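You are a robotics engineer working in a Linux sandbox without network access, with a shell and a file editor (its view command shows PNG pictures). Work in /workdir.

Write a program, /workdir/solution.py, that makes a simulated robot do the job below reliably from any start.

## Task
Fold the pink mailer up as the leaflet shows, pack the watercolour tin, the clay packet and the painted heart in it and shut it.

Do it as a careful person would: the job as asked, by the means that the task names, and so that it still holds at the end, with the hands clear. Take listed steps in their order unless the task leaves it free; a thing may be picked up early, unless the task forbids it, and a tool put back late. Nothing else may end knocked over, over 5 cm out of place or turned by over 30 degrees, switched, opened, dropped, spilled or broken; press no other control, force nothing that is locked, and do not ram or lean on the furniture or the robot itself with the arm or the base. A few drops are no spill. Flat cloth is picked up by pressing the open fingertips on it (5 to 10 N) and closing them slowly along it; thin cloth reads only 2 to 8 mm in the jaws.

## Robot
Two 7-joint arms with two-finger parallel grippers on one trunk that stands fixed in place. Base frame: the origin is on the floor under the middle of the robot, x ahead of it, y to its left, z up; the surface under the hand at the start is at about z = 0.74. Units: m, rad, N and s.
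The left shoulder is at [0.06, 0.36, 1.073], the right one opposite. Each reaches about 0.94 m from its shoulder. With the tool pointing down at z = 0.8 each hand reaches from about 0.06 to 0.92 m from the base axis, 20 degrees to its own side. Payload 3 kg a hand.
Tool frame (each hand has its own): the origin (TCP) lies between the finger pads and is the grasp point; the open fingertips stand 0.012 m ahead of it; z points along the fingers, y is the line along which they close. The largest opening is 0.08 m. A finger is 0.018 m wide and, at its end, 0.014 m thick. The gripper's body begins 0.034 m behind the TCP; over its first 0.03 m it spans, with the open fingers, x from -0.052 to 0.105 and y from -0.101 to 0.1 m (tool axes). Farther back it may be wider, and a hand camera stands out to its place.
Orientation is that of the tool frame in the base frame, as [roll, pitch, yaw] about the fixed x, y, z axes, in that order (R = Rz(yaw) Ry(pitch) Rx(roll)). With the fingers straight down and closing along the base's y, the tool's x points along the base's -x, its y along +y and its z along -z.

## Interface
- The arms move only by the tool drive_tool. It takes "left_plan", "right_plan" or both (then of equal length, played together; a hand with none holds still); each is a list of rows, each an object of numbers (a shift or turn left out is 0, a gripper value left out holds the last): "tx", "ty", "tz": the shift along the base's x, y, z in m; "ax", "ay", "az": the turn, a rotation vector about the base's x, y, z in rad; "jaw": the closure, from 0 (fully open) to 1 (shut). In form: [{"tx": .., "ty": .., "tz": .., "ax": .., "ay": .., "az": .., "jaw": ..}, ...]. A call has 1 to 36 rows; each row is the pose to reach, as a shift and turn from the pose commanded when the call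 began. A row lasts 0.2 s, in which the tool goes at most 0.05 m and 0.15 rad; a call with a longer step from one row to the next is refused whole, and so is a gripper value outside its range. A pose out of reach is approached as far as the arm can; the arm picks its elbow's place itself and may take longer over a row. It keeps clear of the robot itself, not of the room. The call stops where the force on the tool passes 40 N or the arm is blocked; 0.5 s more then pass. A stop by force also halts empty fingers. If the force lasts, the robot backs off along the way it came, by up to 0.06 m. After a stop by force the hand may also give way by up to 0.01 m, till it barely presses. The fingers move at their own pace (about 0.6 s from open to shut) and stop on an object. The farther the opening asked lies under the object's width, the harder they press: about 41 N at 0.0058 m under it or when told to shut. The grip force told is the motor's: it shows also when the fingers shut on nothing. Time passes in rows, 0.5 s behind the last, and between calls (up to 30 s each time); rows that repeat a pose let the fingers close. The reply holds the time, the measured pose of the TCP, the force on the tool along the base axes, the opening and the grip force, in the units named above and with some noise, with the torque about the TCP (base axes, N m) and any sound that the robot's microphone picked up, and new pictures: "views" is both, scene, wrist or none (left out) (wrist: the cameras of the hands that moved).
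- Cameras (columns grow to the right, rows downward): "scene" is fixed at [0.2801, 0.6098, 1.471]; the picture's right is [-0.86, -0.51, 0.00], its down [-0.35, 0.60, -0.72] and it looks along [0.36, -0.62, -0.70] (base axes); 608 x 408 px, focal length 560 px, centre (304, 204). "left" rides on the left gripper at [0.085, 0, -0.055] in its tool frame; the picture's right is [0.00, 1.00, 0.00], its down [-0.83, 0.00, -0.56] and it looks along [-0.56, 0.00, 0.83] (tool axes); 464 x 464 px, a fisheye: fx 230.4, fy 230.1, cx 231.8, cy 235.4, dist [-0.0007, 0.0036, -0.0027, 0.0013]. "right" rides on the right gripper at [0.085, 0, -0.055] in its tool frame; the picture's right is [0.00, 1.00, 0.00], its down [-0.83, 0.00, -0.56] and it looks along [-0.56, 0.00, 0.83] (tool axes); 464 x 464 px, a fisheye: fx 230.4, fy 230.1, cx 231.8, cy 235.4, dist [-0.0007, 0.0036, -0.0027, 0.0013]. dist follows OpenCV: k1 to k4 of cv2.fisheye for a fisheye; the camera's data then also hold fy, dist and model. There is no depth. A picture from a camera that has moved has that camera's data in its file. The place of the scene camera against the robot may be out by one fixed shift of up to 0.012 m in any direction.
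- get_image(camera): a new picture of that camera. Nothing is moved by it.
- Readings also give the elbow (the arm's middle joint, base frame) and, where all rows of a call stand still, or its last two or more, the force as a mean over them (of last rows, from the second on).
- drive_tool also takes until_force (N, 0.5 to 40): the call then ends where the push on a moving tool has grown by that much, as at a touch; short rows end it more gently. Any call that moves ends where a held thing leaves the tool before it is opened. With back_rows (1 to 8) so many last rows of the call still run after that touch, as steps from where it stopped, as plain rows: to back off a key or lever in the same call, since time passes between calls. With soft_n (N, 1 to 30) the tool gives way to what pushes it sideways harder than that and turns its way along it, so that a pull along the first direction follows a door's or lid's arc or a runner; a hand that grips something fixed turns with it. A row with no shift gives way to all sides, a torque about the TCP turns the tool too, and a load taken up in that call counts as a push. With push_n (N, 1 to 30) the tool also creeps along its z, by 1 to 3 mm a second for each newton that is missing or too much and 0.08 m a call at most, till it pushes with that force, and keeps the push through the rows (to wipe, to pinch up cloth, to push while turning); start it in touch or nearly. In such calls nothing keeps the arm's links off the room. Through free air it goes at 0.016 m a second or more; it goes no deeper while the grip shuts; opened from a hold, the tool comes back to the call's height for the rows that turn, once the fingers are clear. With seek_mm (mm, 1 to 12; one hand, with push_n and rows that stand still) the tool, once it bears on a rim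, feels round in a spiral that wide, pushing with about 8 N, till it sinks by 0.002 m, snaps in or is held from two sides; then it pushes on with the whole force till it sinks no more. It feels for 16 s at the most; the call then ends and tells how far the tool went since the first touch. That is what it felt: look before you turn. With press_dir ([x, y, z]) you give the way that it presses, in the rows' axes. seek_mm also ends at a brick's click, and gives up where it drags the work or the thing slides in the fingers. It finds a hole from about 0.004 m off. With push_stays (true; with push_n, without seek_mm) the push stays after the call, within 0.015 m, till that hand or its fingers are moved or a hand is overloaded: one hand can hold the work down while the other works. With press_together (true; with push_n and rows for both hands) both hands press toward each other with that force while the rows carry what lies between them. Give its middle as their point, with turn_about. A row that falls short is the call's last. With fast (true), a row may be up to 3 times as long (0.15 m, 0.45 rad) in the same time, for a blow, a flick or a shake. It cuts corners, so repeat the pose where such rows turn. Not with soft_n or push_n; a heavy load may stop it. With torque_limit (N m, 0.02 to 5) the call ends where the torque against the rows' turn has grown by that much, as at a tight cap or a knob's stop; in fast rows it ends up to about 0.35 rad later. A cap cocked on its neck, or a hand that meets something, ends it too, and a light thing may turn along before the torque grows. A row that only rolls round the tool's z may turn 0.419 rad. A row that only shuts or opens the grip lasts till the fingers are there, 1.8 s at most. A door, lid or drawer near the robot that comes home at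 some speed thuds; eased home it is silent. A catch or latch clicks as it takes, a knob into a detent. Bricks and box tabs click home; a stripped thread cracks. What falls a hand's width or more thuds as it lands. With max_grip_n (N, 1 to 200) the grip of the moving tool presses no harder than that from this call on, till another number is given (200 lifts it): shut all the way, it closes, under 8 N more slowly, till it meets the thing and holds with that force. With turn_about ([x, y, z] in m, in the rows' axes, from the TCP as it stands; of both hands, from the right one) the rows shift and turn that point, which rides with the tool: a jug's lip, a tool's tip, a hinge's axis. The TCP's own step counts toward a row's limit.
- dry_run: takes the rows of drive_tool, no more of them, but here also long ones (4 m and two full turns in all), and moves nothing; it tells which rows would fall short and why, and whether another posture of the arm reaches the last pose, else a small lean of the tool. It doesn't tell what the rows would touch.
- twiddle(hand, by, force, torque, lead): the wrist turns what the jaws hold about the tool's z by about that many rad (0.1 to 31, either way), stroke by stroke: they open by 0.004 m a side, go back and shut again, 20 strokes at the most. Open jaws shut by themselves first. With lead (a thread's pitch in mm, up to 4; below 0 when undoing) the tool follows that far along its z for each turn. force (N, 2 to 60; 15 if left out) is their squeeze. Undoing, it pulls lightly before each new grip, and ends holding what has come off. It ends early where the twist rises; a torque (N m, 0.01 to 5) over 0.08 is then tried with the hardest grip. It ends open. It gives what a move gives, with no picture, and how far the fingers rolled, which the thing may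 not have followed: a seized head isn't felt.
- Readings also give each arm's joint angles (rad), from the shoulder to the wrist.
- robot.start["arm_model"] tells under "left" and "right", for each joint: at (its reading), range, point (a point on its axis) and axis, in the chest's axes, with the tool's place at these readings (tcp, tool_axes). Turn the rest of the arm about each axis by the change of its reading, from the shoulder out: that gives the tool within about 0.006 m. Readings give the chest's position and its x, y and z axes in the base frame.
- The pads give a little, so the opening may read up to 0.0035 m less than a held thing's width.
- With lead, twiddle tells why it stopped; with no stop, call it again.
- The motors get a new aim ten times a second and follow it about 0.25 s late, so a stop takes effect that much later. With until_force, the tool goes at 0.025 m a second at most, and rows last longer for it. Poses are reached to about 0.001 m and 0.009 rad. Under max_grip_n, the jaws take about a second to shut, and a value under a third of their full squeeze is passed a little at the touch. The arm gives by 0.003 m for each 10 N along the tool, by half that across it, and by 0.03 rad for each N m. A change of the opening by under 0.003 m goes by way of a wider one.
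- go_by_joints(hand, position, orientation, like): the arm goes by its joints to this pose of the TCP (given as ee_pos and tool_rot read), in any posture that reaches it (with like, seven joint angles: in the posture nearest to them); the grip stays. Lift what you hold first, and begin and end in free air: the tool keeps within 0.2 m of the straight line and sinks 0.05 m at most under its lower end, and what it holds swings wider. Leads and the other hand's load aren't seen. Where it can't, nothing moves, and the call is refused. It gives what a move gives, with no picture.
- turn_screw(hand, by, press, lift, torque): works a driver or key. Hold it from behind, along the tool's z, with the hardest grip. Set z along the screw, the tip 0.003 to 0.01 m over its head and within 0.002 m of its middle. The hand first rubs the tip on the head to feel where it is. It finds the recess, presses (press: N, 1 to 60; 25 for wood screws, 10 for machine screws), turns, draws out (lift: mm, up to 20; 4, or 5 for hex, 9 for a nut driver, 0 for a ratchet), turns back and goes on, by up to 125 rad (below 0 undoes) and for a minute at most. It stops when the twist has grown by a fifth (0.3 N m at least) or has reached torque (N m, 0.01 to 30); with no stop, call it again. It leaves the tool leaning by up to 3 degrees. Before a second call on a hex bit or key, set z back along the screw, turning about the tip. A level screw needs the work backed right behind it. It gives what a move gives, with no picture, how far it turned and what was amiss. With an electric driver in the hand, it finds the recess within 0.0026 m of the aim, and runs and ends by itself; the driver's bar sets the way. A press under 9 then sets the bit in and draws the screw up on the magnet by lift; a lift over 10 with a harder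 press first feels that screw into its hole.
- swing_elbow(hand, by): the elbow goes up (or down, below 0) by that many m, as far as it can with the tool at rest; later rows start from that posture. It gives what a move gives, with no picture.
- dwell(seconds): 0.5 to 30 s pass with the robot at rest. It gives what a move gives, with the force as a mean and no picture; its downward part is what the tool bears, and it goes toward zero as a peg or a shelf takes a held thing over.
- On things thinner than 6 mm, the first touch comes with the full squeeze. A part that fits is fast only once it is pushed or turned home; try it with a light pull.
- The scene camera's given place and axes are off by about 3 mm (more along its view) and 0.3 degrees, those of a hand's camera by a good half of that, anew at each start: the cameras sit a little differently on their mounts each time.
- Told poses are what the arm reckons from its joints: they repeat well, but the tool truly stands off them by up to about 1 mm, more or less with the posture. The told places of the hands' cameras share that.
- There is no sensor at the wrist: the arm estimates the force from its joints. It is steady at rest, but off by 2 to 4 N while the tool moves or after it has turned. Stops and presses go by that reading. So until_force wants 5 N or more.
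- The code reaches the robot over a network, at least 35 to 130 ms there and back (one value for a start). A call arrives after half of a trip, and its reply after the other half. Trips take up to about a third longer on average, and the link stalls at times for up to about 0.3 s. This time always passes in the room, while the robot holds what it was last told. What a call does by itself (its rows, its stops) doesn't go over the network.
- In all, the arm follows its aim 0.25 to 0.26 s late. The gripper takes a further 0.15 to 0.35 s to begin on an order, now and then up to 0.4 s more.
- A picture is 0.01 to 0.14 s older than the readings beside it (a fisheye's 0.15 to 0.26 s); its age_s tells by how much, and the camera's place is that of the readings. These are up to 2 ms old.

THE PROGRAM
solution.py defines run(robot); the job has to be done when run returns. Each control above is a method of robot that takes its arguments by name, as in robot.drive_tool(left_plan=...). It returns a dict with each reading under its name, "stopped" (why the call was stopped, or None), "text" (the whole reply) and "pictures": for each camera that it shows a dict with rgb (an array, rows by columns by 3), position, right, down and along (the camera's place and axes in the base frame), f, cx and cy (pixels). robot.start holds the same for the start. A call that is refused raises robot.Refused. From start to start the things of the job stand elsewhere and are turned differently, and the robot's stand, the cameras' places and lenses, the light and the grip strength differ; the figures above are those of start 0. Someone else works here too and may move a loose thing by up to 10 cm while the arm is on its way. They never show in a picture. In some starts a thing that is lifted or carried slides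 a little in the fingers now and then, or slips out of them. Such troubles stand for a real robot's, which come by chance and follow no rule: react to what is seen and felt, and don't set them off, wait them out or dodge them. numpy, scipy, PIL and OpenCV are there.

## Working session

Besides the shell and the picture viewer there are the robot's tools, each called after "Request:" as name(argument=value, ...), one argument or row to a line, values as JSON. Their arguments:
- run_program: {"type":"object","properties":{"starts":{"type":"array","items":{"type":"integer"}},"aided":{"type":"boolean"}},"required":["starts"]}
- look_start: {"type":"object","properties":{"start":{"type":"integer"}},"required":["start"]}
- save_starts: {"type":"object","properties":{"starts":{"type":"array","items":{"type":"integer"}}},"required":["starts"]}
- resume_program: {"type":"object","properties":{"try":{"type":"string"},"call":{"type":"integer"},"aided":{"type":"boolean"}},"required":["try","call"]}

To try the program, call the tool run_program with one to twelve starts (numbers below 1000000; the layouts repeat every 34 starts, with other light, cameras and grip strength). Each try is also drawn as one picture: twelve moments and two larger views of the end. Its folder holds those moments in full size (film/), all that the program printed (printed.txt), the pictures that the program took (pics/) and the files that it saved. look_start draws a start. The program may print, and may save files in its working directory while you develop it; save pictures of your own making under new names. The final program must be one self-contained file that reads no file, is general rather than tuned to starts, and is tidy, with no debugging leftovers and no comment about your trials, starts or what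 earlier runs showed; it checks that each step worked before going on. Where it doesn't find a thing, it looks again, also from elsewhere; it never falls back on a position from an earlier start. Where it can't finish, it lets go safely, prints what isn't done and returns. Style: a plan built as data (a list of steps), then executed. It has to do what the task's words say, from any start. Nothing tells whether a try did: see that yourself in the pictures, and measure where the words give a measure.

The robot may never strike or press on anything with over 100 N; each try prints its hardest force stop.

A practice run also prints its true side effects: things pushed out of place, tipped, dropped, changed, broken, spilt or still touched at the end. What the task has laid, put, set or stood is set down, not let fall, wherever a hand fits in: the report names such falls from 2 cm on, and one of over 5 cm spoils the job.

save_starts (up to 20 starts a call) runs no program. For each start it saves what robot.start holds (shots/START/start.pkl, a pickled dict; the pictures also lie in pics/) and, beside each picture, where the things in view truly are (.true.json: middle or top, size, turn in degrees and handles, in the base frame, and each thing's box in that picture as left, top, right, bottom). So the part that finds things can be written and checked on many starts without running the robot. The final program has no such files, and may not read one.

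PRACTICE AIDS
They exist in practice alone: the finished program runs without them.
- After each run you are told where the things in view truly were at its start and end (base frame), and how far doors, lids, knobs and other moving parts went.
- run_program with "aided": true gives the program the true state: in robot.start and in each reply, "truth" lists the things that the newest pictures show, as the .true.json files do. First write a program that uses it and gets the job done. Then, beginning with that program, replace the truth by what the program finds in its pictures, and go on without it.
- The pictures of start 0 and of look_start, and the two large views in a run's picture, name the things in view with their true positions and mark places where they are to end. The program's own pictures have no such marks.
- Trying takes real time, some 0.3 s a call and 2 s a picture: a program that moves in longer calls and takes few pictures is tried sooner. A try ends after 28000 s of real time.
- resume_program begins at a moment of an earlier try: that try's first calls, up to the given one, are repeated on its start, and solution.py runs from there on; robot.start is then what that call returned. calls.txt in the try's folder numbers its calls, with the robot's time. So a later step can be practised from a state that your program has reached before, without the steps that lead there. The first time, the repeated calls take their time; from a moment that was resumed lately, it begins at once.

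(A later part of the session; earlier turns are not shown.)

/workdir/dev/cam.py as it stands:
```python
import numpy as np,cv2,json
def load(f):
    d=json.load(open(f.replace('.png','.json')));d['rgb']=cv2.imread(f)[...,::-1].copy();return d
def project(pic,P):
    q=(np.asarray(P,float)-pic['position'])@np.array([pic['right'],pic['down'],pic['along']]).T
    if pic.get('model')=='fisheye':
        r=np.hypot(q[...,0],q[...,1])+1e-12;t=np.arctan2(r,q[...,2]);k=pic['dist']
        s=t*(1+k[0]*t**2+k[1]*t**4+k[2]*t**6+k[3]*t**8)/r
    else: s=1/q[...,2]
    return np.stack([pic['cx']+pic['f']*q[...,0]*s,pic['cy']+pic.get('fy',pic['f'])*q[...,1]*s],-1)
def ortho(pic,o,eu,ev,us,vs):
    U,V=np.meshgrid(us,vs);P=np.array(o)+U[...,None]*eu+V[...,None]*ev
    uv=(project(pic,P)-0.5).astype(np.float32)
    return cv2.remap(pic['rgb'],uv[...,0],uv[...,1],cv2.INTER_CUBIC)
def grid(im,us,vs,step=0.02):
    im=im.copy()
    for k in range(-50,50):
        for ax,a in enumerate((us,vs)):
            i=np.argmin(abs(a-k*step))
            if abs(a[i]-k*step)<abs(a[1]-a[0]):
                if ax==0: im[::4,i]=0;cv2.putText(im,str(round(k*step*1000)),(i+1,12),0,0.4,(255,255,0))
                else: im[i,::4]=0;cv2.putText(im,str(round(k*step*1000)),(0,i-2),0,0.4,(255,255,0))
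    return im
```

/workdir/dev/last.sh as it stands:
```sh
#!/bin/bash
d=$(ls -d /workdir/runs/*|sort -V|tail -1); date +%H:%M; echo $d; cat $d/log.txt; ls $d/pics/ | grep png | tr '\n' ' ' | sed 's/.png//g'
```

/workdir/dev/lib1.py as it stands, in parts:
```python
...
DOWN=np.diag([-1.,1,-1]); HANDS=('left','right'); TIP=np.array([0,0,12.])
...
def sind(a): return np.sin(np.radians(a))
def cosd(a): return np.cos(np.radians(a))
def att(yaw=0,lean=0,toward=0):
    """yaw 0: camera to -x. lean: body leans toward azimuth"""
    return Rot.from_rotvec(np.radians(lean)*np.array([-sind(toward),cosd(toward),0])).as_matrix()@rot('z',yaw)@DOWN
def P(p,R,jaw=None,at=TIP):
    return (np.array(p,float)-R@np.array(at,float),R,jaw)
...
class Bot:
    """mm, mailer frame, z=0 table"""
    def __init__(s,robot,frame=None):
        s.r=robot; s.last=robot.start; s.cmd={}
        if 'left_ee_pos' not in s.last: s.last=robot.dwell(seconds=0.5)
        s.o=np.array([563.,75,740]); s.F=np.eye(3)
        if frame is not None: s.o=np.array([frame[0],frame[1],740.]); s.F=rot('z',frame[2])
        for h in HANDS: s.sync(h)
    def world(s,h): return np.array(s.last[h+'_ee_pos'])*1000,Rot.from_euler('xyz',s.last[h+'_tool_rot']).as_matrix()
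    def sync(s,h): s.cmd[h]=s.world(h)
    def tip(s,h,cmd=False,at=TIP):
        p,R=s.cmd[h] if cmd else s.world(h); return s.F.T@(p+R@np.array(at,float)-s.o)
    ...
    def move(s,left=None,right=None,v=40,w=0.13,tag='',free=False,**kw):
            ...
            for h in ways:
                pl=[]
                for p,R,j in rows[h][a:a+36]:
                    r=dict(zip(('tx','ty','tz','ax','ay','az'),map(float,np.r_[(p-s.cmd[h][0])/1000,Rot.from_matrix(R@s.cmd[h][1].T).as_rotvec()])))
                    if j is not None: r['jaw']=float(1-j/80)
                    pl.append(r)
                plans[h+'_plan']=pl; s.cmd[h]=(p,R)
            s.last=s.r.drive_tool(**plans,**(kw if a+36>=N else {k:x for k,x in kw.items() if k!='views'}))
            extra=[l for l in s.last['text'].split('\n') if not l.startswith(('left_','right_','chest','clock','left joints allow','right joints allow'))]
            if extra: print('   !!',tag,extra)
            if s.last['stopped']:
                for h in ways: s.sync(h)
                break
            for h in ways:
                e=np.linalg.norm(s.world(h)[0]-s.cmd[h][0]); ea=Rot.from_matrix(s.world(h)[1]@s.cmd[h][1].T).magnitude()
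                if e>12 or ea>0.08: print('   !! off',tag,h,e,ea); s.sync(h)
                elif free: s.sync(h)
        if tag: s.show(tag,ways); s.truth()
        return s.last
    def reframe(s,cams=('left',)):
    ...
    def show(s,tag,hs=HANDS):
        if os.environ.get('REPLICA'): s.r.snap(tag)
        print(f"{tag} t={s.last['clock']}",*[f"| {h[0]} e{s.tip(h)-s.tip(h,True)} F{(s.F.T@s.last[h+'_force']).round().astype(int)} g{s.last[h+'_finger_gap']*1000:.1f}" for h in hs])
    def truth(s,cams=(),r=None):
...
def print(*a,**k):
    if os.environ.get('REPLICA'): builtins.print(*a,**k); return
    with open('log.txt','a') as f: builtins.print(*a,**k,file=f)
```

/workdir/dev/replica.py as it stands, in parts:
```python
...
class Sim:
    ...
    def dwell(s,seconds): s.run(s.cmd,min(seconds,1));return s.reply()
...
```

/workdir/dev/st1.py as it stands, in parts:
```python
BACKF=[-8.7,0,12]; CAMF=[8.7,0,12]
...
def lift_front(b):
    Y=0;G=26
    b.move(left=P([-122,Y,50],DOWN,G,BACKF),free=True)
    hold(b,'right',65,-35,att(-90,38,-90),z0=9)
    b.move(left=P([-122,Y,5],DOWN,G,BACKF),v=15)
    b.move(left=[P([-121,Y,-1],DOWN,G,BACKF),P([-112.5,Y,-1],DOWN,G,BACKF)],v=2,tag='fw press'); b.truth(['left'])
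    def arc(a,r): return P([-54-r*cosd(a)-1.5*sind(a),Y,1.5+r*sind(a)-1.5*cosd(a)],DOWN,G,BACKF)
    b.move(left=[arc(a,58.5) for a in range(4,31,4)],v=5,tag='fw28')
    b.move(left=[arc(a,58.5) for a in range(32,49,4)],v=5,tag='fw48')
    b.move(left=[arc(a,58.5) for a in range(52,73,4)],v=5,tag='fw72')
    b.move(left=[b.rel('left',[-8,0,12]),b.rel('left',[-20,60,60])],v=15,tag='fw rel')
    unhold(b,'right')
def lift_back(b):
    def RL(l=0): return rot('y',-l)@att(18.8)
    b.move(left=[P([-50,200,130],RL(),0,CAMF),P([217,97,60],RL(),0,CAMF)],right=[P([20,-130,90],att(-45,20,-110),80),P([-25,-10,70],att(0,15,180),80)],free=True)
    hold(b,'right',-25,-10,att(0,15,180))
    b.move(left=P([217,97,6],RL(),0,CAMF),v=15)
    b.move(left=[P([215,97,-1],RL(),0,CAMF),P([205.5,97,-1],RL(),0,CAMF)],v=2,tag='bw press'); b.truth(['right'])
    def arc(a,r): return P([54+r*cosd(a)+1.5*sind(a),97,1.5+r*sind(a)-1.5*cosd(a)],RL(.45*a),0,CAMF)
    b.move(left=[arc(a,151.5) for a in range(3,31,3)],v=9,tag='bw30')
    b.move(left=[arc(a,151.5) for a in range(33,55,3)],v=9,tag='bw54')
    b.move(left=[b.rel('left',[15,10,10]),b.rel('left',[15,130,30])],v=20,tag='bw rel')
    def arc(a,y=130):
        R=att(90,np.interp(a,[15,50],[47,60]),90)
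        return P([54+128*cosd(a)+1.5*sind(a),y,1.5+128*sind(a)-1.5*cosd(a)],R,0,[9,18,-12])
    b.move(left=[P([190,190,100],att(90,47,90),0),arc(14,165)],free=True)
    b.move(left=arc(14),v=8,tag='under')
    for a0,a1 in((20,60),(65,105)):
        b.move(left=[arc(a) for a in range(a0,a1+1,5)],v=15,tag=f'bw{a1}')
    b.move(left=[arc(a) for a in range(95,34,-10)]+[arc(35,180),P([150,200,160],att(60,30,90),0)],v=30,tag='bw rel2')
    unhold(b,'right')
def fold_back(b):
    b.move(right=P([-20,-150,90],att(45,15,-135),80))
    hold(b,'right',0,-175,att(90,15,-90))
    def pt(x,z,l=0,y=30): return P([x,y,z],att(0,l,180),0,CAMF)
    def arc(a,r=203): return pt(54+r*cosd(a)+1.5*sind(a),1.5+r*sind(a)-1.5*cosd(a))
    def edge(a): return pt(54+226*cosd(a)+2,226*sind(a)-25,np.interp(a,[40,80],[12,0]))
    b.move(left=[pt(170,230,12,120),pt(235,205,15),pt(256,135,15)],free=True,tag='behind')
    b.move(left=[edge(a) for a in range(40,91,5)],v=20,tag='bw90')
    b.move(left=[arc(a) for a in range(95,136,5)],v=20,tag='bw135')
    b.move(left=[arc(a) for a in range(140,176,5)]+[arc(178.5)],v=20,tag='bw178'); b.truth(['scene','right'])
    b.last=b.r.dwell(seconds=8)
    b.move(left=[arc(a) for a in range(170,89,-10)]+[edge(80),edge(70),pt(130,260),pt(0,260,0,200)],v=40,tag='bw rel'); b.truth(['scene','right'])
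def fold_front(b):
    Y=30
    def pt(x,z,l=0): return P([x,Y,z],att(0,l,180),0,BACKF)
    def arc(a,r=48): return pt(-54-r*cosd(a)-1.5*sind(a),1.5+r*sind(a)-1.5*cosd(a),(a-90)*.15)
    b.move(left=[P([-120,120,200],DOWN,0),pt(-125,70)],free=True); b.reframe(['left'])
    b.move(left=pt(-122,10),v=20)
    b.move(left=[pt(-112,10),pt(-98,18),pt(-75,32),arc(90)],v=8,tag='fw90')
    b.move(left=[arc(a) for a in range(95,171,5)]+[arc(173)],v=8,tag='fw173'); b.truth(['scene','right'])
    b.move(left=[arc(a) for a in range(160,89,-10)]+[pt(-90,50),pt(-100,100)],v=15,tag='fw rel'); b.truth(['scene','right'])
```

View /workdir/start0/pics/000_scene.png

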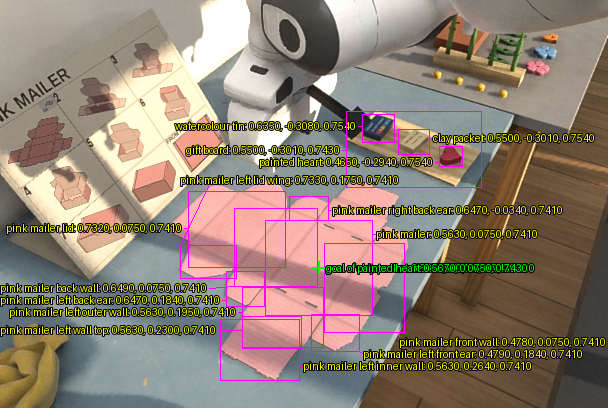

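View /workdir/runs/012_start0/film.png

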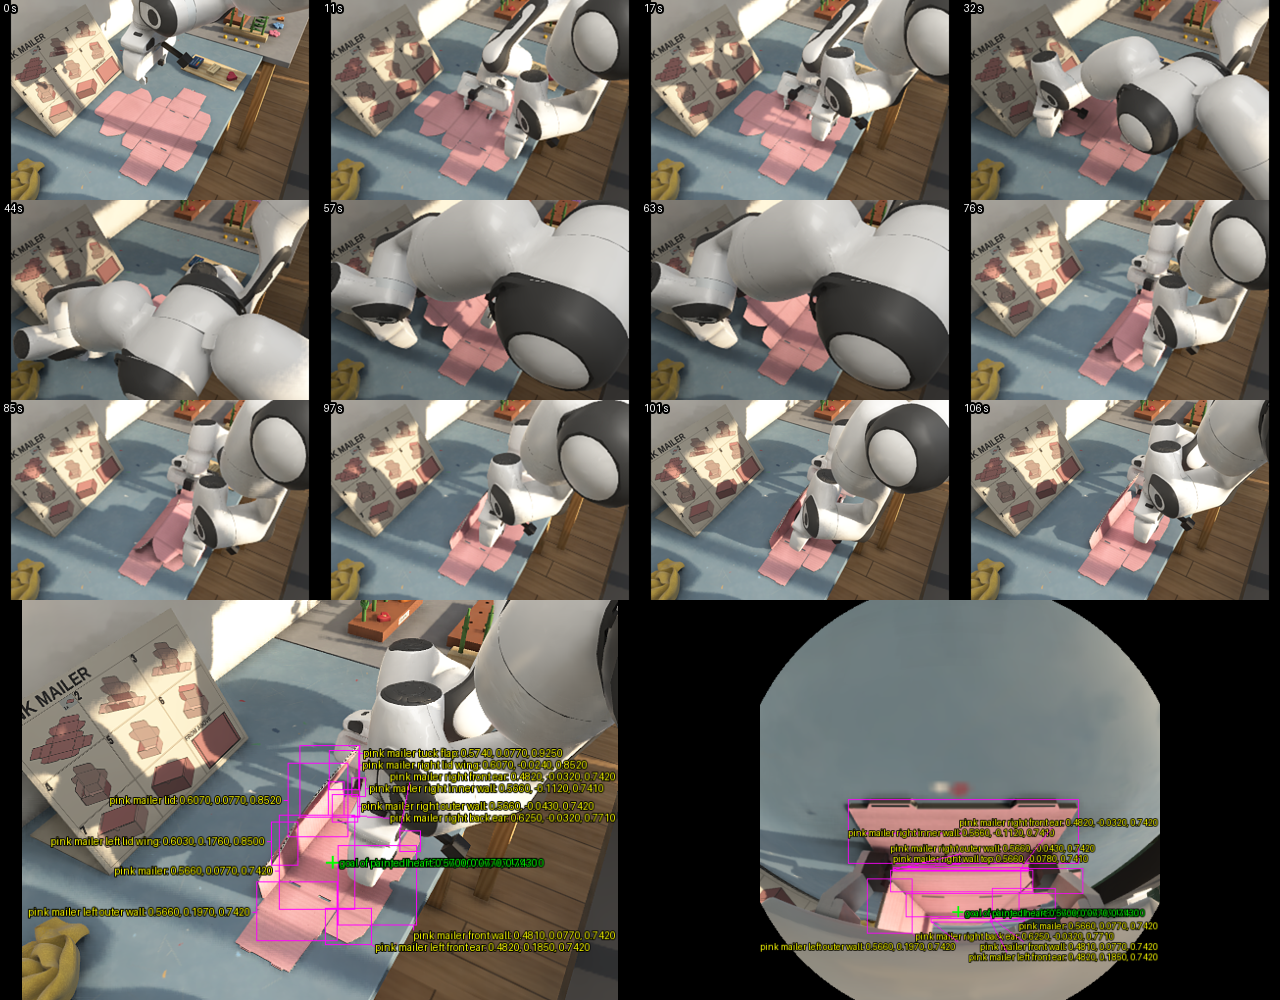

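```bash
cd /workdir; head -20 runs/012_start0/calls.txt | cut -c1-250; ls runs/012_start0/film
```

```text
1 2.1 s drive_tool
2 5.7 s drive_tool
3 7.2 s drive_tool
4 8.6 s drive_tool
5 10.6 s drive_tool
6 10.8 s get_image
7 13.1 s drive_tool
8 14.8 s drive_tool
9 16.7 s drive_tool
10 18.8 s drive_tool
11 20.1 s drive_tool
12 21.2 s drive_tool
13 21.3 s get_image
14 25.2 s drive_tool
15 26.4 s drive_tool
16 28.1 s drive_tool
17 29.7 s drive_tool
18 32.2 s drive_tool
19 32.3 s get_image
20 35.2 s drive_tool
00_0s.png
01_11s.png
02_17s.png
03_32s.png
04_44s.png
05_57s.png
06_63s.png
07_76s.png
08_85s.png
09_97s.png
10_101s.png
11_106s.png
```

```bash
cd /workdir/dev; cat ../runs/011_start0/log.txt | head -30; sed -i "s/'left joints allow','right joints allow'/'left joints allow','right joints allow','stops so far'/" lib1.py; cat lib1.py st1.py - > ../solution.py <<'E'
def run(robot):
    b=Bot(robot); b.show('st'); print(b.tip('left'),b.tip('right'))
    Y=0;G=26
    for z in (2,1,0,-1): b.move(left=P([-121,Y,z],DOWN,G,BACKF),v=2,tag=f'z{z}')
    for x in (-119,-118,-117,-116,-115,-114,-113): 
        b.move(left=P([x,Y,-1],DOWN,G,BACKF),v=2,tag=f'x{x}'); b.show('   ',['right'])
E
```

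```text
     frame [563.  75.] 0.0
[-180.1  -28.    40.3] [3. 0. 0.] left hand would fall short: row 15, 16, 17, 18, 19, 20, 21, 22, 23, 24, 25, 26, 27, 28, 29, 30, 31, 32, 33, 34, 35, 36 (row 15: the arm would meet the other arm; short by 0.005 m and 0.0 rad; no clear posture reaches the last pose from here; it does with the tool turned by [-0.262, 0.0, 0.0] rad about the base axes)
   !! x ['left hand out of reach, approached as far as the arm can: row 10 (row 10: the arm would meet the other arm; short by 0.006 m and 0.0 rad)']
   !! off x left 29.900209029369712 0.0025886633801335103
x t=8.3 | l e[0. 0. 0.] F[ 0 -1  0] g0.0
clock: 8.3
left_ee_pos: [0.4231, 0.0469, 0.7919]
left_tool_rot: [-3.142, -0.002, -3.14]
left_force: [0.2, -0.8, 0.2]
left_moment: [0.03, 0.16, 0.11]
left_finger_gap: 0.0
left_grasp_force: 28.4
left_joint angles: [0.545, 0.377, 0.14, 2.443, -0.159, 0.33, 0.827]
left_elbow: [0.2189, 0.2502, 1.3369]
left hand out of reach, approached as far as the arm can: row 10 (row 10: the arm would meet the other arm; short by 0.006 m and 0.0 rad)
right_ee_pos: [0.6079, 0.0147, 0.7969]
right_tool_rot: [3.141, 0.388, -1.571]
right_force: [0.6, -1.6, -1.9]
right_moment: [0.0, -0.2, 0.04]
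right_finger_gap: 0.08
right_grasp_force: 0.1
right_joint angles: [0.18, 0.745, 0.405, 1.89, 0.202, 0.377, -1.292]
right_elbow: [0.3199, -0.2801, 1.2542]
left joints allow a turn about the tool's z of: [1.047, 0.0]
chest position: [0.0001, -0.0, 1.073]
chest axes: [[1.0, 0.0, 0.0], [0.0, 1.0, 0.0], [0.0, 0.0, 1.0]] [-139.9  -28.    39.9]
[ 45.8 189.5  46.3] [ 0. -4.  0.] every row is in reach
[ 45.1 149.8  46. ] [ 0. -5.  0.] every row is in reach
[ 44.1 200.   46. ] [ 0. -4.  0.] every row is in reach
```

Request:
resume_program(
  try="012_start0",
  call=4,
  aided=true,
)

```text
start 0: the program ran to its end; ended at 19 s after 11 calls; force stops 1, the hardest at 40 N; side effects: gift box is still touched; gift box front is still touched; gift box back is still touched; picture: runs/013_start0/film.png
truly, at the start (base frame, m): pink mailer middle [0.563, 0.075, 0.741], turned -90.0 degrees; watercolour tin middle [0.635, -0.308, 0.754], turned -91.0 degrees; pink mailer inside top [0.567, 0.075, 0.743], turned -90.0 degrees; clay packet middle [0.55, -0.301, 0.754], turned -100.0 degrees; painted heart middle [0.465, -0.294, 0.754], turned -85.0 degrees; pink mailer back wall middle [0.649, 0.075, 0.741], turned to -0.0 degrees (shut 90.0, open 0.0); pink mailer left outer wall middle [0.563, 0.195, 0.741], turned to -0.0 degrees (shut 90.0, open 0.0); pink mailer left back ear middle [0.647, 0.184, 0.741], turned to 0.0 degrees (shut 90.0, open 0.0); pink mailer left wall top middle [0.563, 0.23, 0.741], turned to 0.0 degrees (shut 90.0, open 0.0); pink mailer front wall middle [0.478, 0.075, 0.741], turned to 0.0 degrees (shut 90.0, open 0.0); pink mailer left front ear middle [0.479, 0.184, 0.741], turned to -0.0 degrees (shut 90.0, open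 0.0); gift board middle [0.55, -0.301, 0.743], turned -95.0 degrees; pink mailer lid middle [0.732, 0.075, 0.741], turned to -0.0 degrees (shut 90.0, open 0.0); pink mailer left lid wing middle [0.733, 0.175, 0.741], turned to 0.0 degrees (shut 90.0, open 0.0); pink mailer left inner wall middle [0.563, 0.264, 0.741], turned to 0.0 degrees (shut 90.0, open 0.0); pink mailer right back ear middle [0.647, -0.034, 0.741], turned to 0.0 degrees (shut 90.0, open 0.0)
truly, at the end (base frame, m): pink mailer middle [0.567, 0.075, 0.742], turned -90.0 degrees; watercolour tin middle [0.635, -0.308, 0.754], turned -91.0 degrees; pink mailer inside top [0.571, 0.075, 0.743], turned -90.0 degrees; clay packet middle [0.55, -0.301, 0.754], turned -100.0 degrees; painted heart middle [0.465, -0.294, 0.754], turned -85.0 degrees; pink mailer front wall middle [0.482, 0.076, 0.742], turned to -0.0 degrees (shut 90.0, open 0.0); pink mailer back wall middle [0.653, 0.075, 0.741], turned to 0.0 degrees (shut 90.0, open 0.0); pink mailer right back ear middle [0.651, -0.033, 0.742], turned to 0.1 degrees (shut 90.0, open 0.0); pink mailer right outer wall middle [0.567, -0.045, 0.742], turned to 0.0 degrees (shut 90.0, open 0.0); pink mailer right front ear middle [0.482, -0.033, 0.742], turned to 0.0 degrees (shut 90.0, open 0.0); pink mailer lid middle [0.736, 0.075, 0.742], turned to 0.0 degrees (shut 90.0, open 0.0); pink mailer left front ear middle [0.483, 0.184, 0.742], turned to 0.0 degrees (shut 90.0, open 0.0); pink mailer right lid wing middle [0.736, -0.025, 0.742], turned to 0.1 degrees (shut 90.0, open 0.0); pink mailer right wall top middle [0.566, -0.079, 0.742], turned to -0.0 degrees (shut 90.0, open 0.0); pink mailer left back ear middle [0.651, 0.184, 0.742], turned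 to 0.0 degrees (shut 90.0, open 0.0); pink mailer right inner wall middle [0.566, -0.114, 0.742], turned to -0.0 degrees (shut 90.0, open 0.0)
truly, parts that move: pink mailer back wall turns from 90 (shut) to 0 (open) degrees: -0 at the start, -0 to -0 on the way, 0 at the end; pink mailer left outer wall turns from 90 (shut) to 0 (open) degrees: -0 at the start, -0 to -0 on the way, -0 at the end; pink mailer left back ear turns from 90 (shut) to 0 (open) degrees: 0 at the start, 0 to 0 on the way, 0 at the end; pink mailer left wall top turns from 90 (shut) to 0 (open) degrees: 0 at the start, 0 to 0 on the way, 0 at the end; pink mailer front wall turns from 90 (shut) to 0 (open) degrees: 0 at the start, 0 to 0 on the way, -0 at the end; pink mailer left front ear turns from 90 (shut) to 0 (open) degrees: -0 at the start, -0 to -0 on the way, 0 at the end; pink mailer lid turns from 90 (shut) to 0 (open) degrees: -0 at the start, -0 to -0 on the way, 0 at the end; pink mailer left lid wing turns from 90 (shut) to 0 (open) degrees: 0 at the start, 0 to 0 on the way, 0 at the end
```

```bash
/workdir/dev/last.sh
```

```text
22:02
/workdir/runs/013_start0
st t=8.6 | l e[0. 0. 0.] F[0 0 0] g26.4 | r e[0. 0. 0.] F[-9 -2 21] g79.8
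[-130.3    0.1    4.9] [ 65.3 -35.2   9.2]
z2 t=9.7 | l e[-0.2  0.6  0.7] F[0 0 0] g26.4
z1 t=10.6 | l e[-0.3 -0.4  0.7] F[0 0 0] g26.4
z0 t=11.4 | l e[0.2 0.3 0.3] F[1 0 1] g26.4
z-1 t=12.4 | l e[0.  0.3 1.3] F[1 0 2] g26.4
   !! x-119 ['stopped in row 1 (left hand): the force on the tool passed its limit at 40 N (the readings are from after the stop); the commanded pose is now the measured one']
x-119 t=13.6 | l e[0. 0. 0.] F[0 0 1] g26.4
    t=13.6 | r e[-0.1  0.   0.3] F[-4  1  2] g80.0
x-118 t=14.6 | l e[-1.1 -0.8  1.4] F[-4  1  6] g26.4
    t=14.6 | r e[-0.1 -0.1  0.3] F[-5  1  2] g80.0
x-117 t=15.5 | l e[ 0.1 -1.   1.4] F[-2  1  6] g26.3
    t=15.5 | r e[-0.1 -0.1  0.3] F[-5  1  2] g80.0
x-116 t=16.3 | l e[-0.9 -1.   1.4] F[-5  1  6] g26.4
    t=16.3 | r e[-0.1 -0.1  0.3] F[-5  1  2] g80.0
x-115 t=17.2 | l e[-0.7 -0.3  1.5] F[-4  1  6] g26.4
     T [2 1 0 0 0] 
    t=17.2 | r e[ 0.  -0.1  0.4] F[-4  1  1] g80.0
x-114 t=18.1 | l e[-1.  -0.7  1.4] F[-5  2  7] g26.4
     T [2 1 0 0 0] 
    t=18.1 | r e[-0.1 -0.1  0.3] F[-4  0  2] g80.0
x-113 t=18.9 | l e[-0.7 -0.8  1.4] F[-5  0  5] g26.2
     T [4 0 0 0 0] 
    t=18.9 | r e[-0.1 -0.1  0.3] F[-5  0  2] g80.0ls: cannot access '/workdir/runs/013_start0/pics/': No such file or directory
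```

```bash
cd /workdir/dev; cat lib1.py st1.py - > ../solution.py <<'E'
def run(robot):
    b=Bot(robot); b.show('st')
    Y=0;G=26
    def go(x,z,v=2):
        r=b.move(left=P([x,Y,z],DOWN,G,BACKF),v=v); b.show(f'x{x} z{z}'); b.truth()
        if r['stopped']:
            print(b.tip('left'),b.tip('right')); b.move(right=P([65,-35,-1],att(-90,38,-90)),v=4); b.show('rehold')
    go(-135,5); go(-122,5); go(-135,5); go(-135,-1); go(-128,-1); go(-122,-1); go(-121,-1)
    for x in np.arange(-120.5,-114,0.75): go(x,-1)
    go(-122,-1); go(-122,1); go(-115,1,1); go(-122,1); go(-122,-1); go(-115,-1,1)
E
```

```text
(no output)
```

Request:
resume_program(
  try="012_start0",
  call=4,
  aided=true,
)

```text
start 0: the program ran to its end; ended at 41 s after 26 calls; force stops 4, the hardest at 40 N; side effects: gift box is still touched; picture: runs/014_start0/film.png
truly, at the start (base frame, m): pink mailer middle [0.563, 0.075, 0.741], turned -90.0 degrees; watercolour tin middle [0.635, -0.308, 0.754], turned -91.0 degrees; pink mailer inside top [0.567, 0.075, 0.743], turned -90.0 degrees; clay packet middle [0.55, -0.301, 0.754], turned -100.0 degrees; painted heart middle [0.465, -0.294, 0.754], turned -85.0 degrees; pink mailer back wall middle [0.649, 0.075, 0.741], turned to -0.0 degrees (shut 90.0, open 0.0); pink mailer left outer wall middle [0.563, 0.195, 0.741], turned to -0.0 degrees (shut 90.0, open 0.0); pink mailer left back ear middle [0.647, 0.184, 0.741], turned to 0.0 degrees (shut 90.0, open 0.0); pink mailer left wall top middle [0.563, 0.23, 0.741], turned to 0.0 degrees (shut 90.0, open 0.0); pink mailer front wall middle [0.478, 0.075, 0.741], turned to 0.0 degrees (shut 90.0, open 0.0); pink mailer left front ear middle [0.479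, 0.184, 0.741], turned to -0.0 degrees (shut 90.0, open 0.0); gift board middle [0.55, -0.301, 0.743], turned -95.0 degrees; pink mailer lid middle [0.732, 0.075, 0.741], turned to -0.0 degrees (shut 90.0, open 0.0); pink mailer left lid wing middle [0.733, 0.175, 0.741], turned to 0.0 degrees (shut 90.0, open 0.0); pink mailer left inner wall middle [0.563, 0.264, 0.741], turned to 0.0 degrees (shut 90.0, open 0.0); pink mailer right back ear middle [0.647, -0.034, 0.741], turned to 0.0 degrees (shut 90.0, open 0.0)
truly, at the end (base frame, m): pink mailer middle [0.565, 0.075, 0.741], turned -90.0 degrees; watercolour tin middle [0.635, -0.308, 0.754], turned -91.0 degrees; pink mailer inside top [0.569, 0.075, 0.743], turned -90.0 degrees; clay packet middle [0.55, -0.301, 0.754], turned -100.0 degrees; painted heart middle [0.465, -0.294, 0.754], turned -85.0 degrees; pink mailer front wall middle [0.48, 0.075, 0.741], turned to 0.0 degrees (shut 90.0, open 0.0); pink mailer back wall middle [0.651, 0.075, 0.741], turned to -0.0 degrees (shut 90.0, open 0.0); pink mailer right back ear middle [0.649, -0.033, 0.742], turned to 0.1 degrees (shut 90.0, open 0.0); pink mailer right outer wall middle [0.565, -0.045, 0.742], turned to 0.0 degrees (shut 90.0, open 0.0); pink mailer lid middle [0.734, 0.075, 0.741], turned to 0.0 degrees (shut 90.0, open 0.0); pink mailer right front ear middle [0.481, -0.033, 0.742], turned to 0.0 degrees (shut 90.0, open 0.0); pink mailer left front ear middle [0.481, 0.184, 0.742], turned to 0.0 degrees (shut 90.0, open 0.0); pink mailer right lid wing middle [0.735, -0.025, 0.742], turned to 0.1 degrees (shut 90.0, open 0.0); pink mailer right wall top middle [0.565, -0.079, 0.742], turned to -0.0 degrees (shut 90.0, open 0.0); pink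 mailer left back ear middle [0.649, 0.184, 0.742], turned to 0.0 degrees (shut 90.0, open 0.0); pink mailer right inner wall middle [0.565, -0.114, 0.742], turned to -0.0 degrees (shut 90.0, open 0.0)
truly, parts that move: pink mailer back wall turns from 90 (shut) to 0 (open) degrees: -0 at the start, -0 to -0 on the way, -0 at the end; pink mailer left outer wall turns from 90 (shut) to 0 (open) degrees: -0 at the start, -0 to -0 on the way, -0 at the end; pink mailer left back ear turns from 90 (shut) to 0 (open) degrees: 0 at the start, 0 to 0 on the way, 0 at the end; pink mailer left wall top turns from 90 (shut) to 0 (open) degrees: 0 at the start, 0 to 0 on the way, 0 at the end; pink mailer front wall turns from 90 (shut) to 0 (open) degrees: 0 at the start, 0 to 0 on the way, 0 at the end; pink mailer left front ear turns from 90 (shut) to 0 (open) degrees: -0 at the start, -0 to -0 on the way, 0 at the end; pink mailer lid turns from 90 (shut) to 0 (open) degrees: -0 at the start, -0 to -0 on the way, 0 at the end; pink mailer left lid wing turns from 90 (shut) to 0 (open) degrees: 0 at the start, 0 to 0 on the way, 0 at the end
```

```bash
/workdir/dev/last.sh
```

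```text
22:04
/workdir/runs/014_start0
st t=8.6 | l e[0. 0. 0.] F[0 0 0] g26.4 | r e[0. 0. 0.] F[-9 -2 21] g79.8
x-135 z5 t=10.7 | l e[-0.3  0.3  0.4] F[0 0 0] g26.4 | r e[0. 0. 0.] F[-9 -2 20] g79.8
x-122 z5 t=12.8 | l e[-0.4  0.2  0.5] F[0 0 0] g26.4 | r e[0. 0. 0.] F[-9 -2 21] g79.9
x-135 z5 t=14.8 | l e[0.2 0.4 0.4] F[0 1 0] g26.4 | r e[0. 0. 0.] F[-9 -2 21] g79.9
x-135 z-1 t=16.1 | l e[-0.1 -0.5  1.3] F[0 1 2] g26.3 | r e[0. 0. 0.] F[-9 -2 21] g79.9
   !!  ['stopped in row 3 (left hand): the force on the tool passed its limit at 40 N (the readings are from after the stop); the commanded pose is now the measured one']
x-128 z-1 t=17.3 | l e[0. 0. 0.] F[0 0 0] g26.4 | r e[-0.1  0.   0.3] F[-4  1  2] g80.0
[-140.9    0.3    0.6] [ 65.2 -35.2   9.5]
rehold t=18.6 | l e[-0.3 -0.1  0.2] F[0 0 0] g26.4 | r e[ 0.3 -0.2 10.2] F[-12  -2  22] g80.0
   !!  ['stopped in row 6 (left hand): the force on the tool passed its limit at 40 N (the readings are from after the stop); the commanded pose is now the measured one']
x-122 z-1 t=20.6 | l e[0. 0. 0.] F[0 0 0] g26.4 | r e[ 0.9 -0.4 10.6] F[-4  3  4] g79.9
[-131.1   -0.3    0.4] [ 65.9 -35.4   9.6]
rehold t=21.5 | l e[ 0.  -0.1 -0.1] F[-1  1  4] g26.4 | r e[ 0.7 -0.5 10.5] F[-6  2  4] g79.9
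x-121 z-1 t=22.6 | l e[-1.3 -0.6  1.3] F[-6  2  8] g26.2 | r e[ 0.7 -0.5 10.5] F[-5  2  4] g79.9
x-120.5 z-1 t=23.4 | l e[-1.8 -0.6  1.3] F[-6  2  8] g26.2 | r e[ 0.7 -0.5 10.5] F[-5  2  4] g79.9
x-119.75 z-1 t=24.3 | l e[-2.3 -0.9  1.4] F[-7  0  7] g26.3 | r e[ 0.7 -0.5 10.5] F[-5  2  4] g79.9
x-119.0 z-1 t=25.1 | l e[-2.  -0.9  1.5] F[-7 -1  7] g26.3 | r e[ 0.7 -0.5 10.5] F[-5  2  4] g79.9
x-118.25 z-1 t=26.0 | l e[-2.5 -1.1  1.4] F[-7  0  8] g26.2 | r e[ 0.7 -0.5 10.5] F[-4  2  4] g79.9
x-117.5 z-1 t=26.9 | l e[-0.5 -1.   1.4] F[-4  0  6] g26.3 | r e[ 0.7 -0.5 10.5] F[-5  1  3] g79.9
x-116.75 z-1 t=27.7 | l e[-1.3 -1.   1.4] F[-5  0  7] g26.3 | r e[ 0.7 -0.5 10.5] F[-5  1  4] g79.9
   !!  ['stopped in row 1 (left hand): the force on the tool passed its limit at 40 N (the readings are from after the stop); the commanded pose is now the measured one']
x-116.0 z-1 t=28.8 | l e[0. 0. 0.] F[-1  0  1] g26.4 | r e[ 0.8 -0.7 10.6] F[-5  2  1] g80.0
[-125.2   -0.8    0.3] [ 65.8 -35.7   9.6]
rehold t=29.7 | l e[-0.  -0.3  0.1] F[0 0 0] g26.4 | r e[ 0.8 -0.7 10.6] F[-5  2  1] g80.0
x-115.25 z-1 t=30.6 | l e[-1.  -0.8  1.3] F[-3 -1  2] g26.3 | r e[ 0.9 -0.6 10.7] F[-5  1  0] g80.0
     T [2 0 0 0 0] 
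x-114.5 z-1 t=31.4 | l e[-1.2 -0.6  1.3] F[-3 -1  3] g26.3 | r e[ 0.8 -0.6 10.7] F[-5  1  0] g80.0
     T [2 0 0 0 0] 
x-122 z-1 t=32.9 | l e[ 0.3 -0.5  1.5] F[1 1 3] g26.4 | r e[ 0.9 -0.6 10.7] F[-5  1  0] g80.0
     T [2 0 0 0 0] 
x-122 z1 t=33.7 | l e[-0.6 -0.5  0.2] F[-1  0  0] g26.4 | r e[ 0.9 -0.6 10.7] F[-6  1  0] g80.0
     T [2 0 0 0 0] 
x-115 z1 t=35.8 | l e[-0.5 -0.2  0.1] F[-2  0  0] g26.4 | r e[ 0.9 -0.6 10.7] F[-5  1  0] g80.0
     T [2 0 0 0 0] 
x-122 z1 t=37.3 | l e[ 0.3 -0.6 -0.1] F[-2  0 -1] g26.4 | r e[ 0.9 -0.6 10.7] F[-5  2 -1] g80.0
     T [2 0 0 0 0] 
x-122 z-1 t=38.1 | l e[ 0.4 -0.7  1.4] F[-3  0  3] g26.5 | r e[ 0.8 -0.6 10.7] F[-5  1  0] g80.0
     T [2 0 0 0 0] 
   !!  ['stopped in row 7 (left hand): the force on the tool passed its limit at 40 N (the readings are from after the stop); the commanded pose is now the measured one']
x-115 z-1 t=40.1 | l e[0. 0. 0.] F[-2  0 -1] g26.4 | r e[ 0.9 -0.6 10.7] F[-4  2  0] g80.0
     T [2 0 0 0 0] 
[-125.2   -0.4    0.5] [ 65.9 -35.6   9.7]
rehold t=41.0 | l e[-0.  -0.1  0. ] F[-2  0 -1] g26.4 | r e[ 0.9 -0.6 10.7] F[-4  2  0] g80.0ls: cannot access '/workdir/runs/014_start0/pics/': No such file or directory
```

```bash
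cd /workdir/dev; python - <<'E'
s=open('lib1.py').read()
s=s.replace("""                for h in ways: s.sync(h)
                break""","""                for h in HANDS: s.sync(h)
                break""")
open('lib1.py','w').write(s)
s=open('st1.py').read()
s=s.replace("""[P([-121,Y,-1],DOWN,G,BACKF),P([-112.5,Y,-1],DOWN,G,BACKF)]""","""[P([-121,Y,1],DOWN,G,BACKF),P([-113,Y,1],DOWN,G,BACKF),P([-113,Y,-.8],DOWN,G,BACKF)]""")
s=s.replace("""[P([215,97,-1],RL(),0,CAMF),P([205.5,97,-1],RL(),0,CAMF)]""","""[P([215,97,1],RL(),0,CAMF),P([205.5,97,1],RL(),0,CAMF),P([205.5,97,-.8],RL(),0,CAMF)]""")
s=s[:s.index("    b.move(left=[arc(a) for a in range(95,136,5)]")]+"""    b.move(left=[arc(a) for a in range(95,136,5)],v=20,tag='bw135')
    b.last=b.r.dwell(seconds=30)
    b.move(left=[arc(a) for a in range(130,89,-10)]+[edge(80),edge(70),pt(130,260),pt(0,260,0,200)],v=40,tag='bw rel'); b.truth(['scene','right'])
def fold_front(b,T=(10,20,30)):
    Y=30
    def pt(x,z,l=0): return P([x,Y,z],att(0,l,180),0,BACKF)
    def arc(a,r=48): return pt(-54-r*cosd(a)-1.5*sind(a),1.5+r*sind(a)-1.5*cosd(a),(a-90)*.15)
    b.move(left=[P([-120,120,200],DOWN,0),pt(-125,70)],free=True); b.reframe(['left'])
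    b.move(left=pt(-122,10),v=20)
    b.move(left=[pt(-112,10),pt(-98,18),pt(-75,32),arc(90)],v=8,tag='fw90')
    for t in T:
        b.move(left=[arc(a) for a in range(95,131,5)],v=8,tag='fw130'); b.truth(['left'])
        b.last=b.r.dwell(seconds=t)
        b.move(left=[arc(a) for a in range(120,89,-10)]+[pt(-90,50)],v=15,tag='fw rel'); b.truth(['left'])
    b.move(left=pt(-100,120))
"""
open('st1.py','w').write(s)
E
cat lib1.py st1.py - > ../solution.py <<'E'
def run(robot):
    b=Bot(robot); b.reframe(()); lift_front(b); b.reframe(); lift_back(b); b.reframe(['right']); fold_back(b); fold_front(b)
E
```

```text
(no output)
```

Request:
run_program(
  starts=[0],
  aided=true,
)

```text
start 0: the program ran to its end; ended at 195 s after 60 calls; force stops 1, the hardest at 40 N; side effects: gift box right inner is still touched; picture: runs/015_start0/film.png
truly, at the start (base frame, m): pink mailer middle [0.563, 0.075, 0.741], turned -90.0 degrees; watercolour tin middle [0.635, -0.308, 0.754], turned -91.0 degrees; pink mailer inside top [0.567, 0.075, 0.743], turned -90.0 degrees; clay packet middle [0.55, -0.301, 0.754], turned -100.0 degrees; painted heart middle [0.465, -0.294, 0.754], turned -85.0 degrees; pink mailer back wall middle [0.649, 0.075, 0.741], turned to -0.0 degrees (shut 90.0, open 0.0); pink mailer left outer wall middle [0.563, 0.195, 0.741], turned to -0.0 degrees (shut 90.0, open 0.0); pink mailer left back ear middle [0.647, 0.184, 0.741], turned to 0.0 degrees (shut 90.0, open 0.0); pink mailer left wall top middle [0.563, 0.23, 0.741], turned to 0.0 degrees (shut 90.0, open 0.0); pink mailer front wall middle [0.478, 0.075, 0.741], turned to 0.0 degrees (shut 90.0, open 0.0); pink mailer left front ear middle [0.479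, 0.184, 0.741], turned to -0.0 degrees (shut 90.0, open 0.0); gift board middle [0.55, -0.301, 0.743], turned -95.0 degrees; pink mailer lid middle [0.732, 0.075, 0.741], turned to -0.0 degrees (shut 90.0, open 0.0); pink mailer left lid wing middle [0.733, 0.175, 0.741], turned to 0.0 degrees (shut 90.0, open 0.0); pink mailer left inner wall middle [0.563, 0.264, 0.741], turned to 0.0 degrees (shut 90.0, open 0.0); pink mailer right back ear middle [0.647, -0.034, 0.741], turned to 0.0 degrees (shut 90.0, open 0.0)
truly, at the end (base frame, m): pink mailer middle [0.569, 0.075, 0.742], turned -91.0 degrees; pink mailer inside top [0.573, 0.075, 0.743], turned -91.0 degrees; pink mailer right inner wall middle [0.566, -0.114, 0.741], turned to 0.6 degrees (shut 90.0, open 0.0); pink mailer right wall top middle [0.566, -0.08, 0.741], turned to -0.6 degrees (shut 90.0, open 0.0); pink mailer right outer wall middle [0.567, -0.045, 0.742], turned to -0.0 degrees (shut 90.0, open 0.0); pink mailer right back ear middle [0.651, -0.035, 0.743], turned to 0.1 degrees (shut 90.0, open 0.0); pink mailer right front ear middle [0.483, -0.032, 0.742], turned to 0.0 degrees (shut 90.0, open 0.0); pink mailer front wall middle [0.484, 0.077, 0.742], turned to 0.5 degrees (shut 90.0, open 0.0); pink mailer left front ear middle [0.487, 0.186, 0.742], turned to -0.0 degrees (shut 90.0, open 0.0); pink mailer right lid wing middle [0.737, -0.028, 0.745], turned to 0.1 degrees (shut 90.0, open 0.0); pink mailer left outer wall middle [0.571, 0.195, 0.742], turned to 0.0 degrees (shut 90.0, open 0.0); pink mailer back wall middle [0.655, 0.074, 0.743], turned to 2.7 degrees (shut 90.0, open 0.0); gift board middle [0.55, -0.301, 0.743], turned -95.0 degrees; pink mailer left wall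 top middle [0.572, 0.23, 0.742], turned to -0.0 degrees (shut 90.0, open 0.0); pink mailer left inner wall middle [0.573, 0.264, 0.742], turned to 0.0 degrees (shut 90.0, open 0.0); pink mailer left back ear middle [0.655, 0.182, 0.743], turned to 0.0 degrees (shut 90.0, open 0.0)
truly, parts that move: pink mailer back wall turns from 90 (shut) to 0 (open) degrees: -0 at the start, -0 to 20.6 on the way, 2.7 at the end; pink mailer left outer wall turns from 90 (shut) to 0 (open) degrees: -0 at the start, -0 to -0 on the way, 0 at the end; pink mailer left back ear turns from 90 (shut) to 0 (open) degrees: 0 at the start, 0 to 0.1 on the way, 0 at the end; pink mailer left wall top turns from 90 (shut) to 0 (open) degrees: 0 at the start, 0 to 0 on the way, -0 at the end; pink mailer front wall turns from 90 (shut) to 0 (open) degrees: 0 at the start, 0 to 0.7 on the way, 0.5 at the end; pink mailer left front ear turns from 90 (shut) to 0 (open) degrees: -0 at the start, -0 to -0 on the way, -0 at the end; pink mailer lid turns from 90 (shut) to 0 (open) degrees: -0 at the start, -1.8 to 12.8 on the way, -1.8 at the end; pink mailer left lid wing turns from 90 (shut) to 0 (open) degrees: 0 at the start, -2.8 to 3.3 on the way, -1.3 at the end
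```

```bash
/workdir/dev/last.sh
```

```text
22:11
/workdir/runs/015_start0
     frame [563.  75.] 0.0
   !! fw press ['stopped in row 8 (right hand): the force on the tool passed its limit at 40 N (the readings are from after the stop); the commanded pose is now the measured one']
fw press t=10.8 | l e[0. 0. 0.] F[0 1 0] g26.4
     T [2 0 0 0 0] 
     T [2 0 0 0 0] 
fw28 t=13.1 | l e[-0.  -0.   0.2] F[0 0 0] g26.4
     T [4 0 0 0 0] 
fw48 t=14.7 | l e[-1.  -0.3 -0.4] F[-1  1 -1] g26.4
     T [4 0 0 0 0] 
fw72 t=16.6 | l e[-0.3 -0.6  0. ] F[-1  0  0] g26.4
     T [4 0 0 0 0] 
fw rel t=18.8 | l e[-0.7  0.4 -0.1] F[0 0 0] g26.4
     T [4 0 0 0 0] 
     T [4 0 0 0 0] 
     frame [567.2  75.2] 0.0
bw press t=32.4 | l e[2.8 0.9 2.8] F[9 2 1] g0.0
bw30 t=35.2 | l e[1.1 1.2 0.8] F[2 3 0] g0.0
     T  BW=21 LID=13 LW=3
bw54 t=37.5 | l e[0.2 0.4 0.4] F[-1  0  0] g0.0
     T  BW=3 LID=-2 LW=1
bw rel t=40.0 | l e[-0.4 -0.6  1.2] F[-1 -1  0] g0.0
under t=45.5 | l e[ 1.5  4.3 -0.1] F[ 4  6 -1] g0.0
     T  LW=-3
bw60 t=48.0 | l e[-0.1  0.4 -0.4] F[ 1  0 -3] g0.0
     T  LW=-1
bw105 t=50.4 | l e[ 0.2  0.7 -0.5] F[ 2  0 -2] g0.0
bw rel2 t=54.1 | l e[-0.9  0.5 -0.3] F[2 1 0] g0.0
     frame [567.8  75. ] -1.1
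behind t=66.8 | l e[0. 0. 0.] F[-1 -1  0] g0.0
bw90 t=70.7 | l e[ 0.6  0.4 -0.8] F[-1  1  1] g0.0
bw135 t=73.1 | l e[ 1.  -0.1 -0.6] F[-1  1  0] g0.0
bw rel t=107.6 | l e[ 0.3  0.6 -0.7] F[-1  0  1] g0.0
     frame [568.8  75.2] -1.1
fw90 t=115.5 | l e[ 1.1  1.1 -0.4] F[-1  2  1] g0.0
fw130 t=117.8 | l e[0.8 0.6 0.1] F[0 0 1] g0.0
fw rel t=130.7 | l e[ 1.   1.  -0.3] F[0 1 0] g0.0
fw130 t=134.1 | l e[ 0.6  0.6 -0.4] F[-2  0  0] g0.0
fw rel t=157.1 | l e[ 0.8  1.4 -0.6] F[-1  0 -1] g0.0
fw130 t=160.4 | l e[ 1.4  0.6 -0.5] F[-2  0  0] g0.0
fw rel t=193.4 | l e[ 1.3  0.6 -0.1] F[0 0 1] g0.0
000_left 000_right 000_scene 008_left 016_left 024_right 039_right 051_scene 052_right 054_left 059_left 063_left 065_left 069_left 071_left 075_left 
```

```bash
cd /workdir/dev
cat > /tmp/a.py <<'E'
import sys; sys.path.insert(0,'/workdir/dev')
from cam import *
import glob,pickle
ims=[]
for s in range(34):
    T={}
    for f in glob.glob(f'/workdir/shots/{s}/**/*.true.json',recursive=True):
        d=json.load(open(f)); d=d if isinstance(d,list) else d.get('things',d)
        for t in d: T[t['name']]=t
    m=T['pink mailer'];g=T.get('gift board')
    print(s,np.round(m['centre'][:2],3),m['yaw']+90,g and np.round(g['centre'][:2],3),end=' | ')
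    if s in(0,1,15,22,30,31):
        us=np.arange(.6,-.5,-.003);vs=np.arange(1.0,.25,-.003);row=[]
        for c in('scene','left','right'):
            p=load(glob.glob(f'/workdir/shots/{s}/pics/*{c}.png')[0])
            row.append(grid(ortho(p,[0,0,.74],np.array([0,1,0]),np.array([1,0,0]),us,vs),us,vs,.1))
        ims.append(np.hstack(row[:2]))
cv2.imwrite('/workdir/pics/z.png',np.vstack([np.hstack(ims[i:i+2]) for i in(0,2,4)])[...,::-1])
E
python /tmp/a.py
```

```text
0 [0.563 0.075] 0.0 [ 0.55  -0.301] | 1 [0.643 0.204] -1.0 [ 0.65  -0.186] | 2 [0.567 0.205] -4.0 [ 0.598 -0.216] | 3 [0.529 0.211] 5.0 [ 0.545 -0.179] | 4 [0.563 0.075] 0.0 [ 0.567 -0.254] | 5 [0.608 0.107] 2.0 [ 0.65 -0.31] | 6 [0.622 0.159] 7.0 [ 0.651 -0.216] | 7 [0.611 0.209] -2.0 [ 0.642 -0.199] | 8 [0.563 0.125] 0.0 None | 9 [0.528 0.169] -3.0 [ 0.566 -0.192] | 10 [0.638 0.253] 4.0 [ 0.652 -0.116] | 11 [0.575 0.171] -5.0 [ 0.611 -0.215] | 12 [0.563 0.175] 0.0 [ 0.567 -0.158] | 13 [0.561 0.107] 4.0 None | 14 [0.524 0.156] 7.0 [ 0.546 -0.211] | 15 [0.51  0.267] 11.0 [ 0.544 -0.129] | 16 [0.563 0.225] 0.0 None | 17 [0.555 0.164] 11.0 [ 0.622 -0.193] | 18 [0.513 0.275] 0.0 [ 0.5   -0.091] | 19 [0.639 0.205] -1.0 [ 0.658 -0.19 ] | 20 [0.613 0.275] 0.0 [ 0.601 -0.113] | 21 [0.59  0.201] 2.0 [ 0.594 -0.153] | 22 [0.523 0.32 ] 9.0 None | 23 [0.553 0.262] 6.0 [ 0.597 -0.127] | 24 [0.613 0.125] 0.0 None | 25 [0.628 0.253] -4.0 [ 0.653 -0.147] | 26 [0.58  0.197] 0.0 [ 0.598 -0.134] | 27 [0.563 0.175] 0.0 [ 0.553 -0.161] | 28 [0.587 0.201] 2.0 [ 0.613 -0.139] | 29 [0.584 0.213] 4.0 [ 0.601 -0.182] | 30 [0.556 0.313] -8.0 [ 0.6  -0.08] | 31 [0.504 0.108] -12.0 None | 32 [0.563 0.158] -5.0 [ 0.609 -0.221] | 33 [0.639 0.203] -1.0 [ 0.656 -0.212] | 
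```

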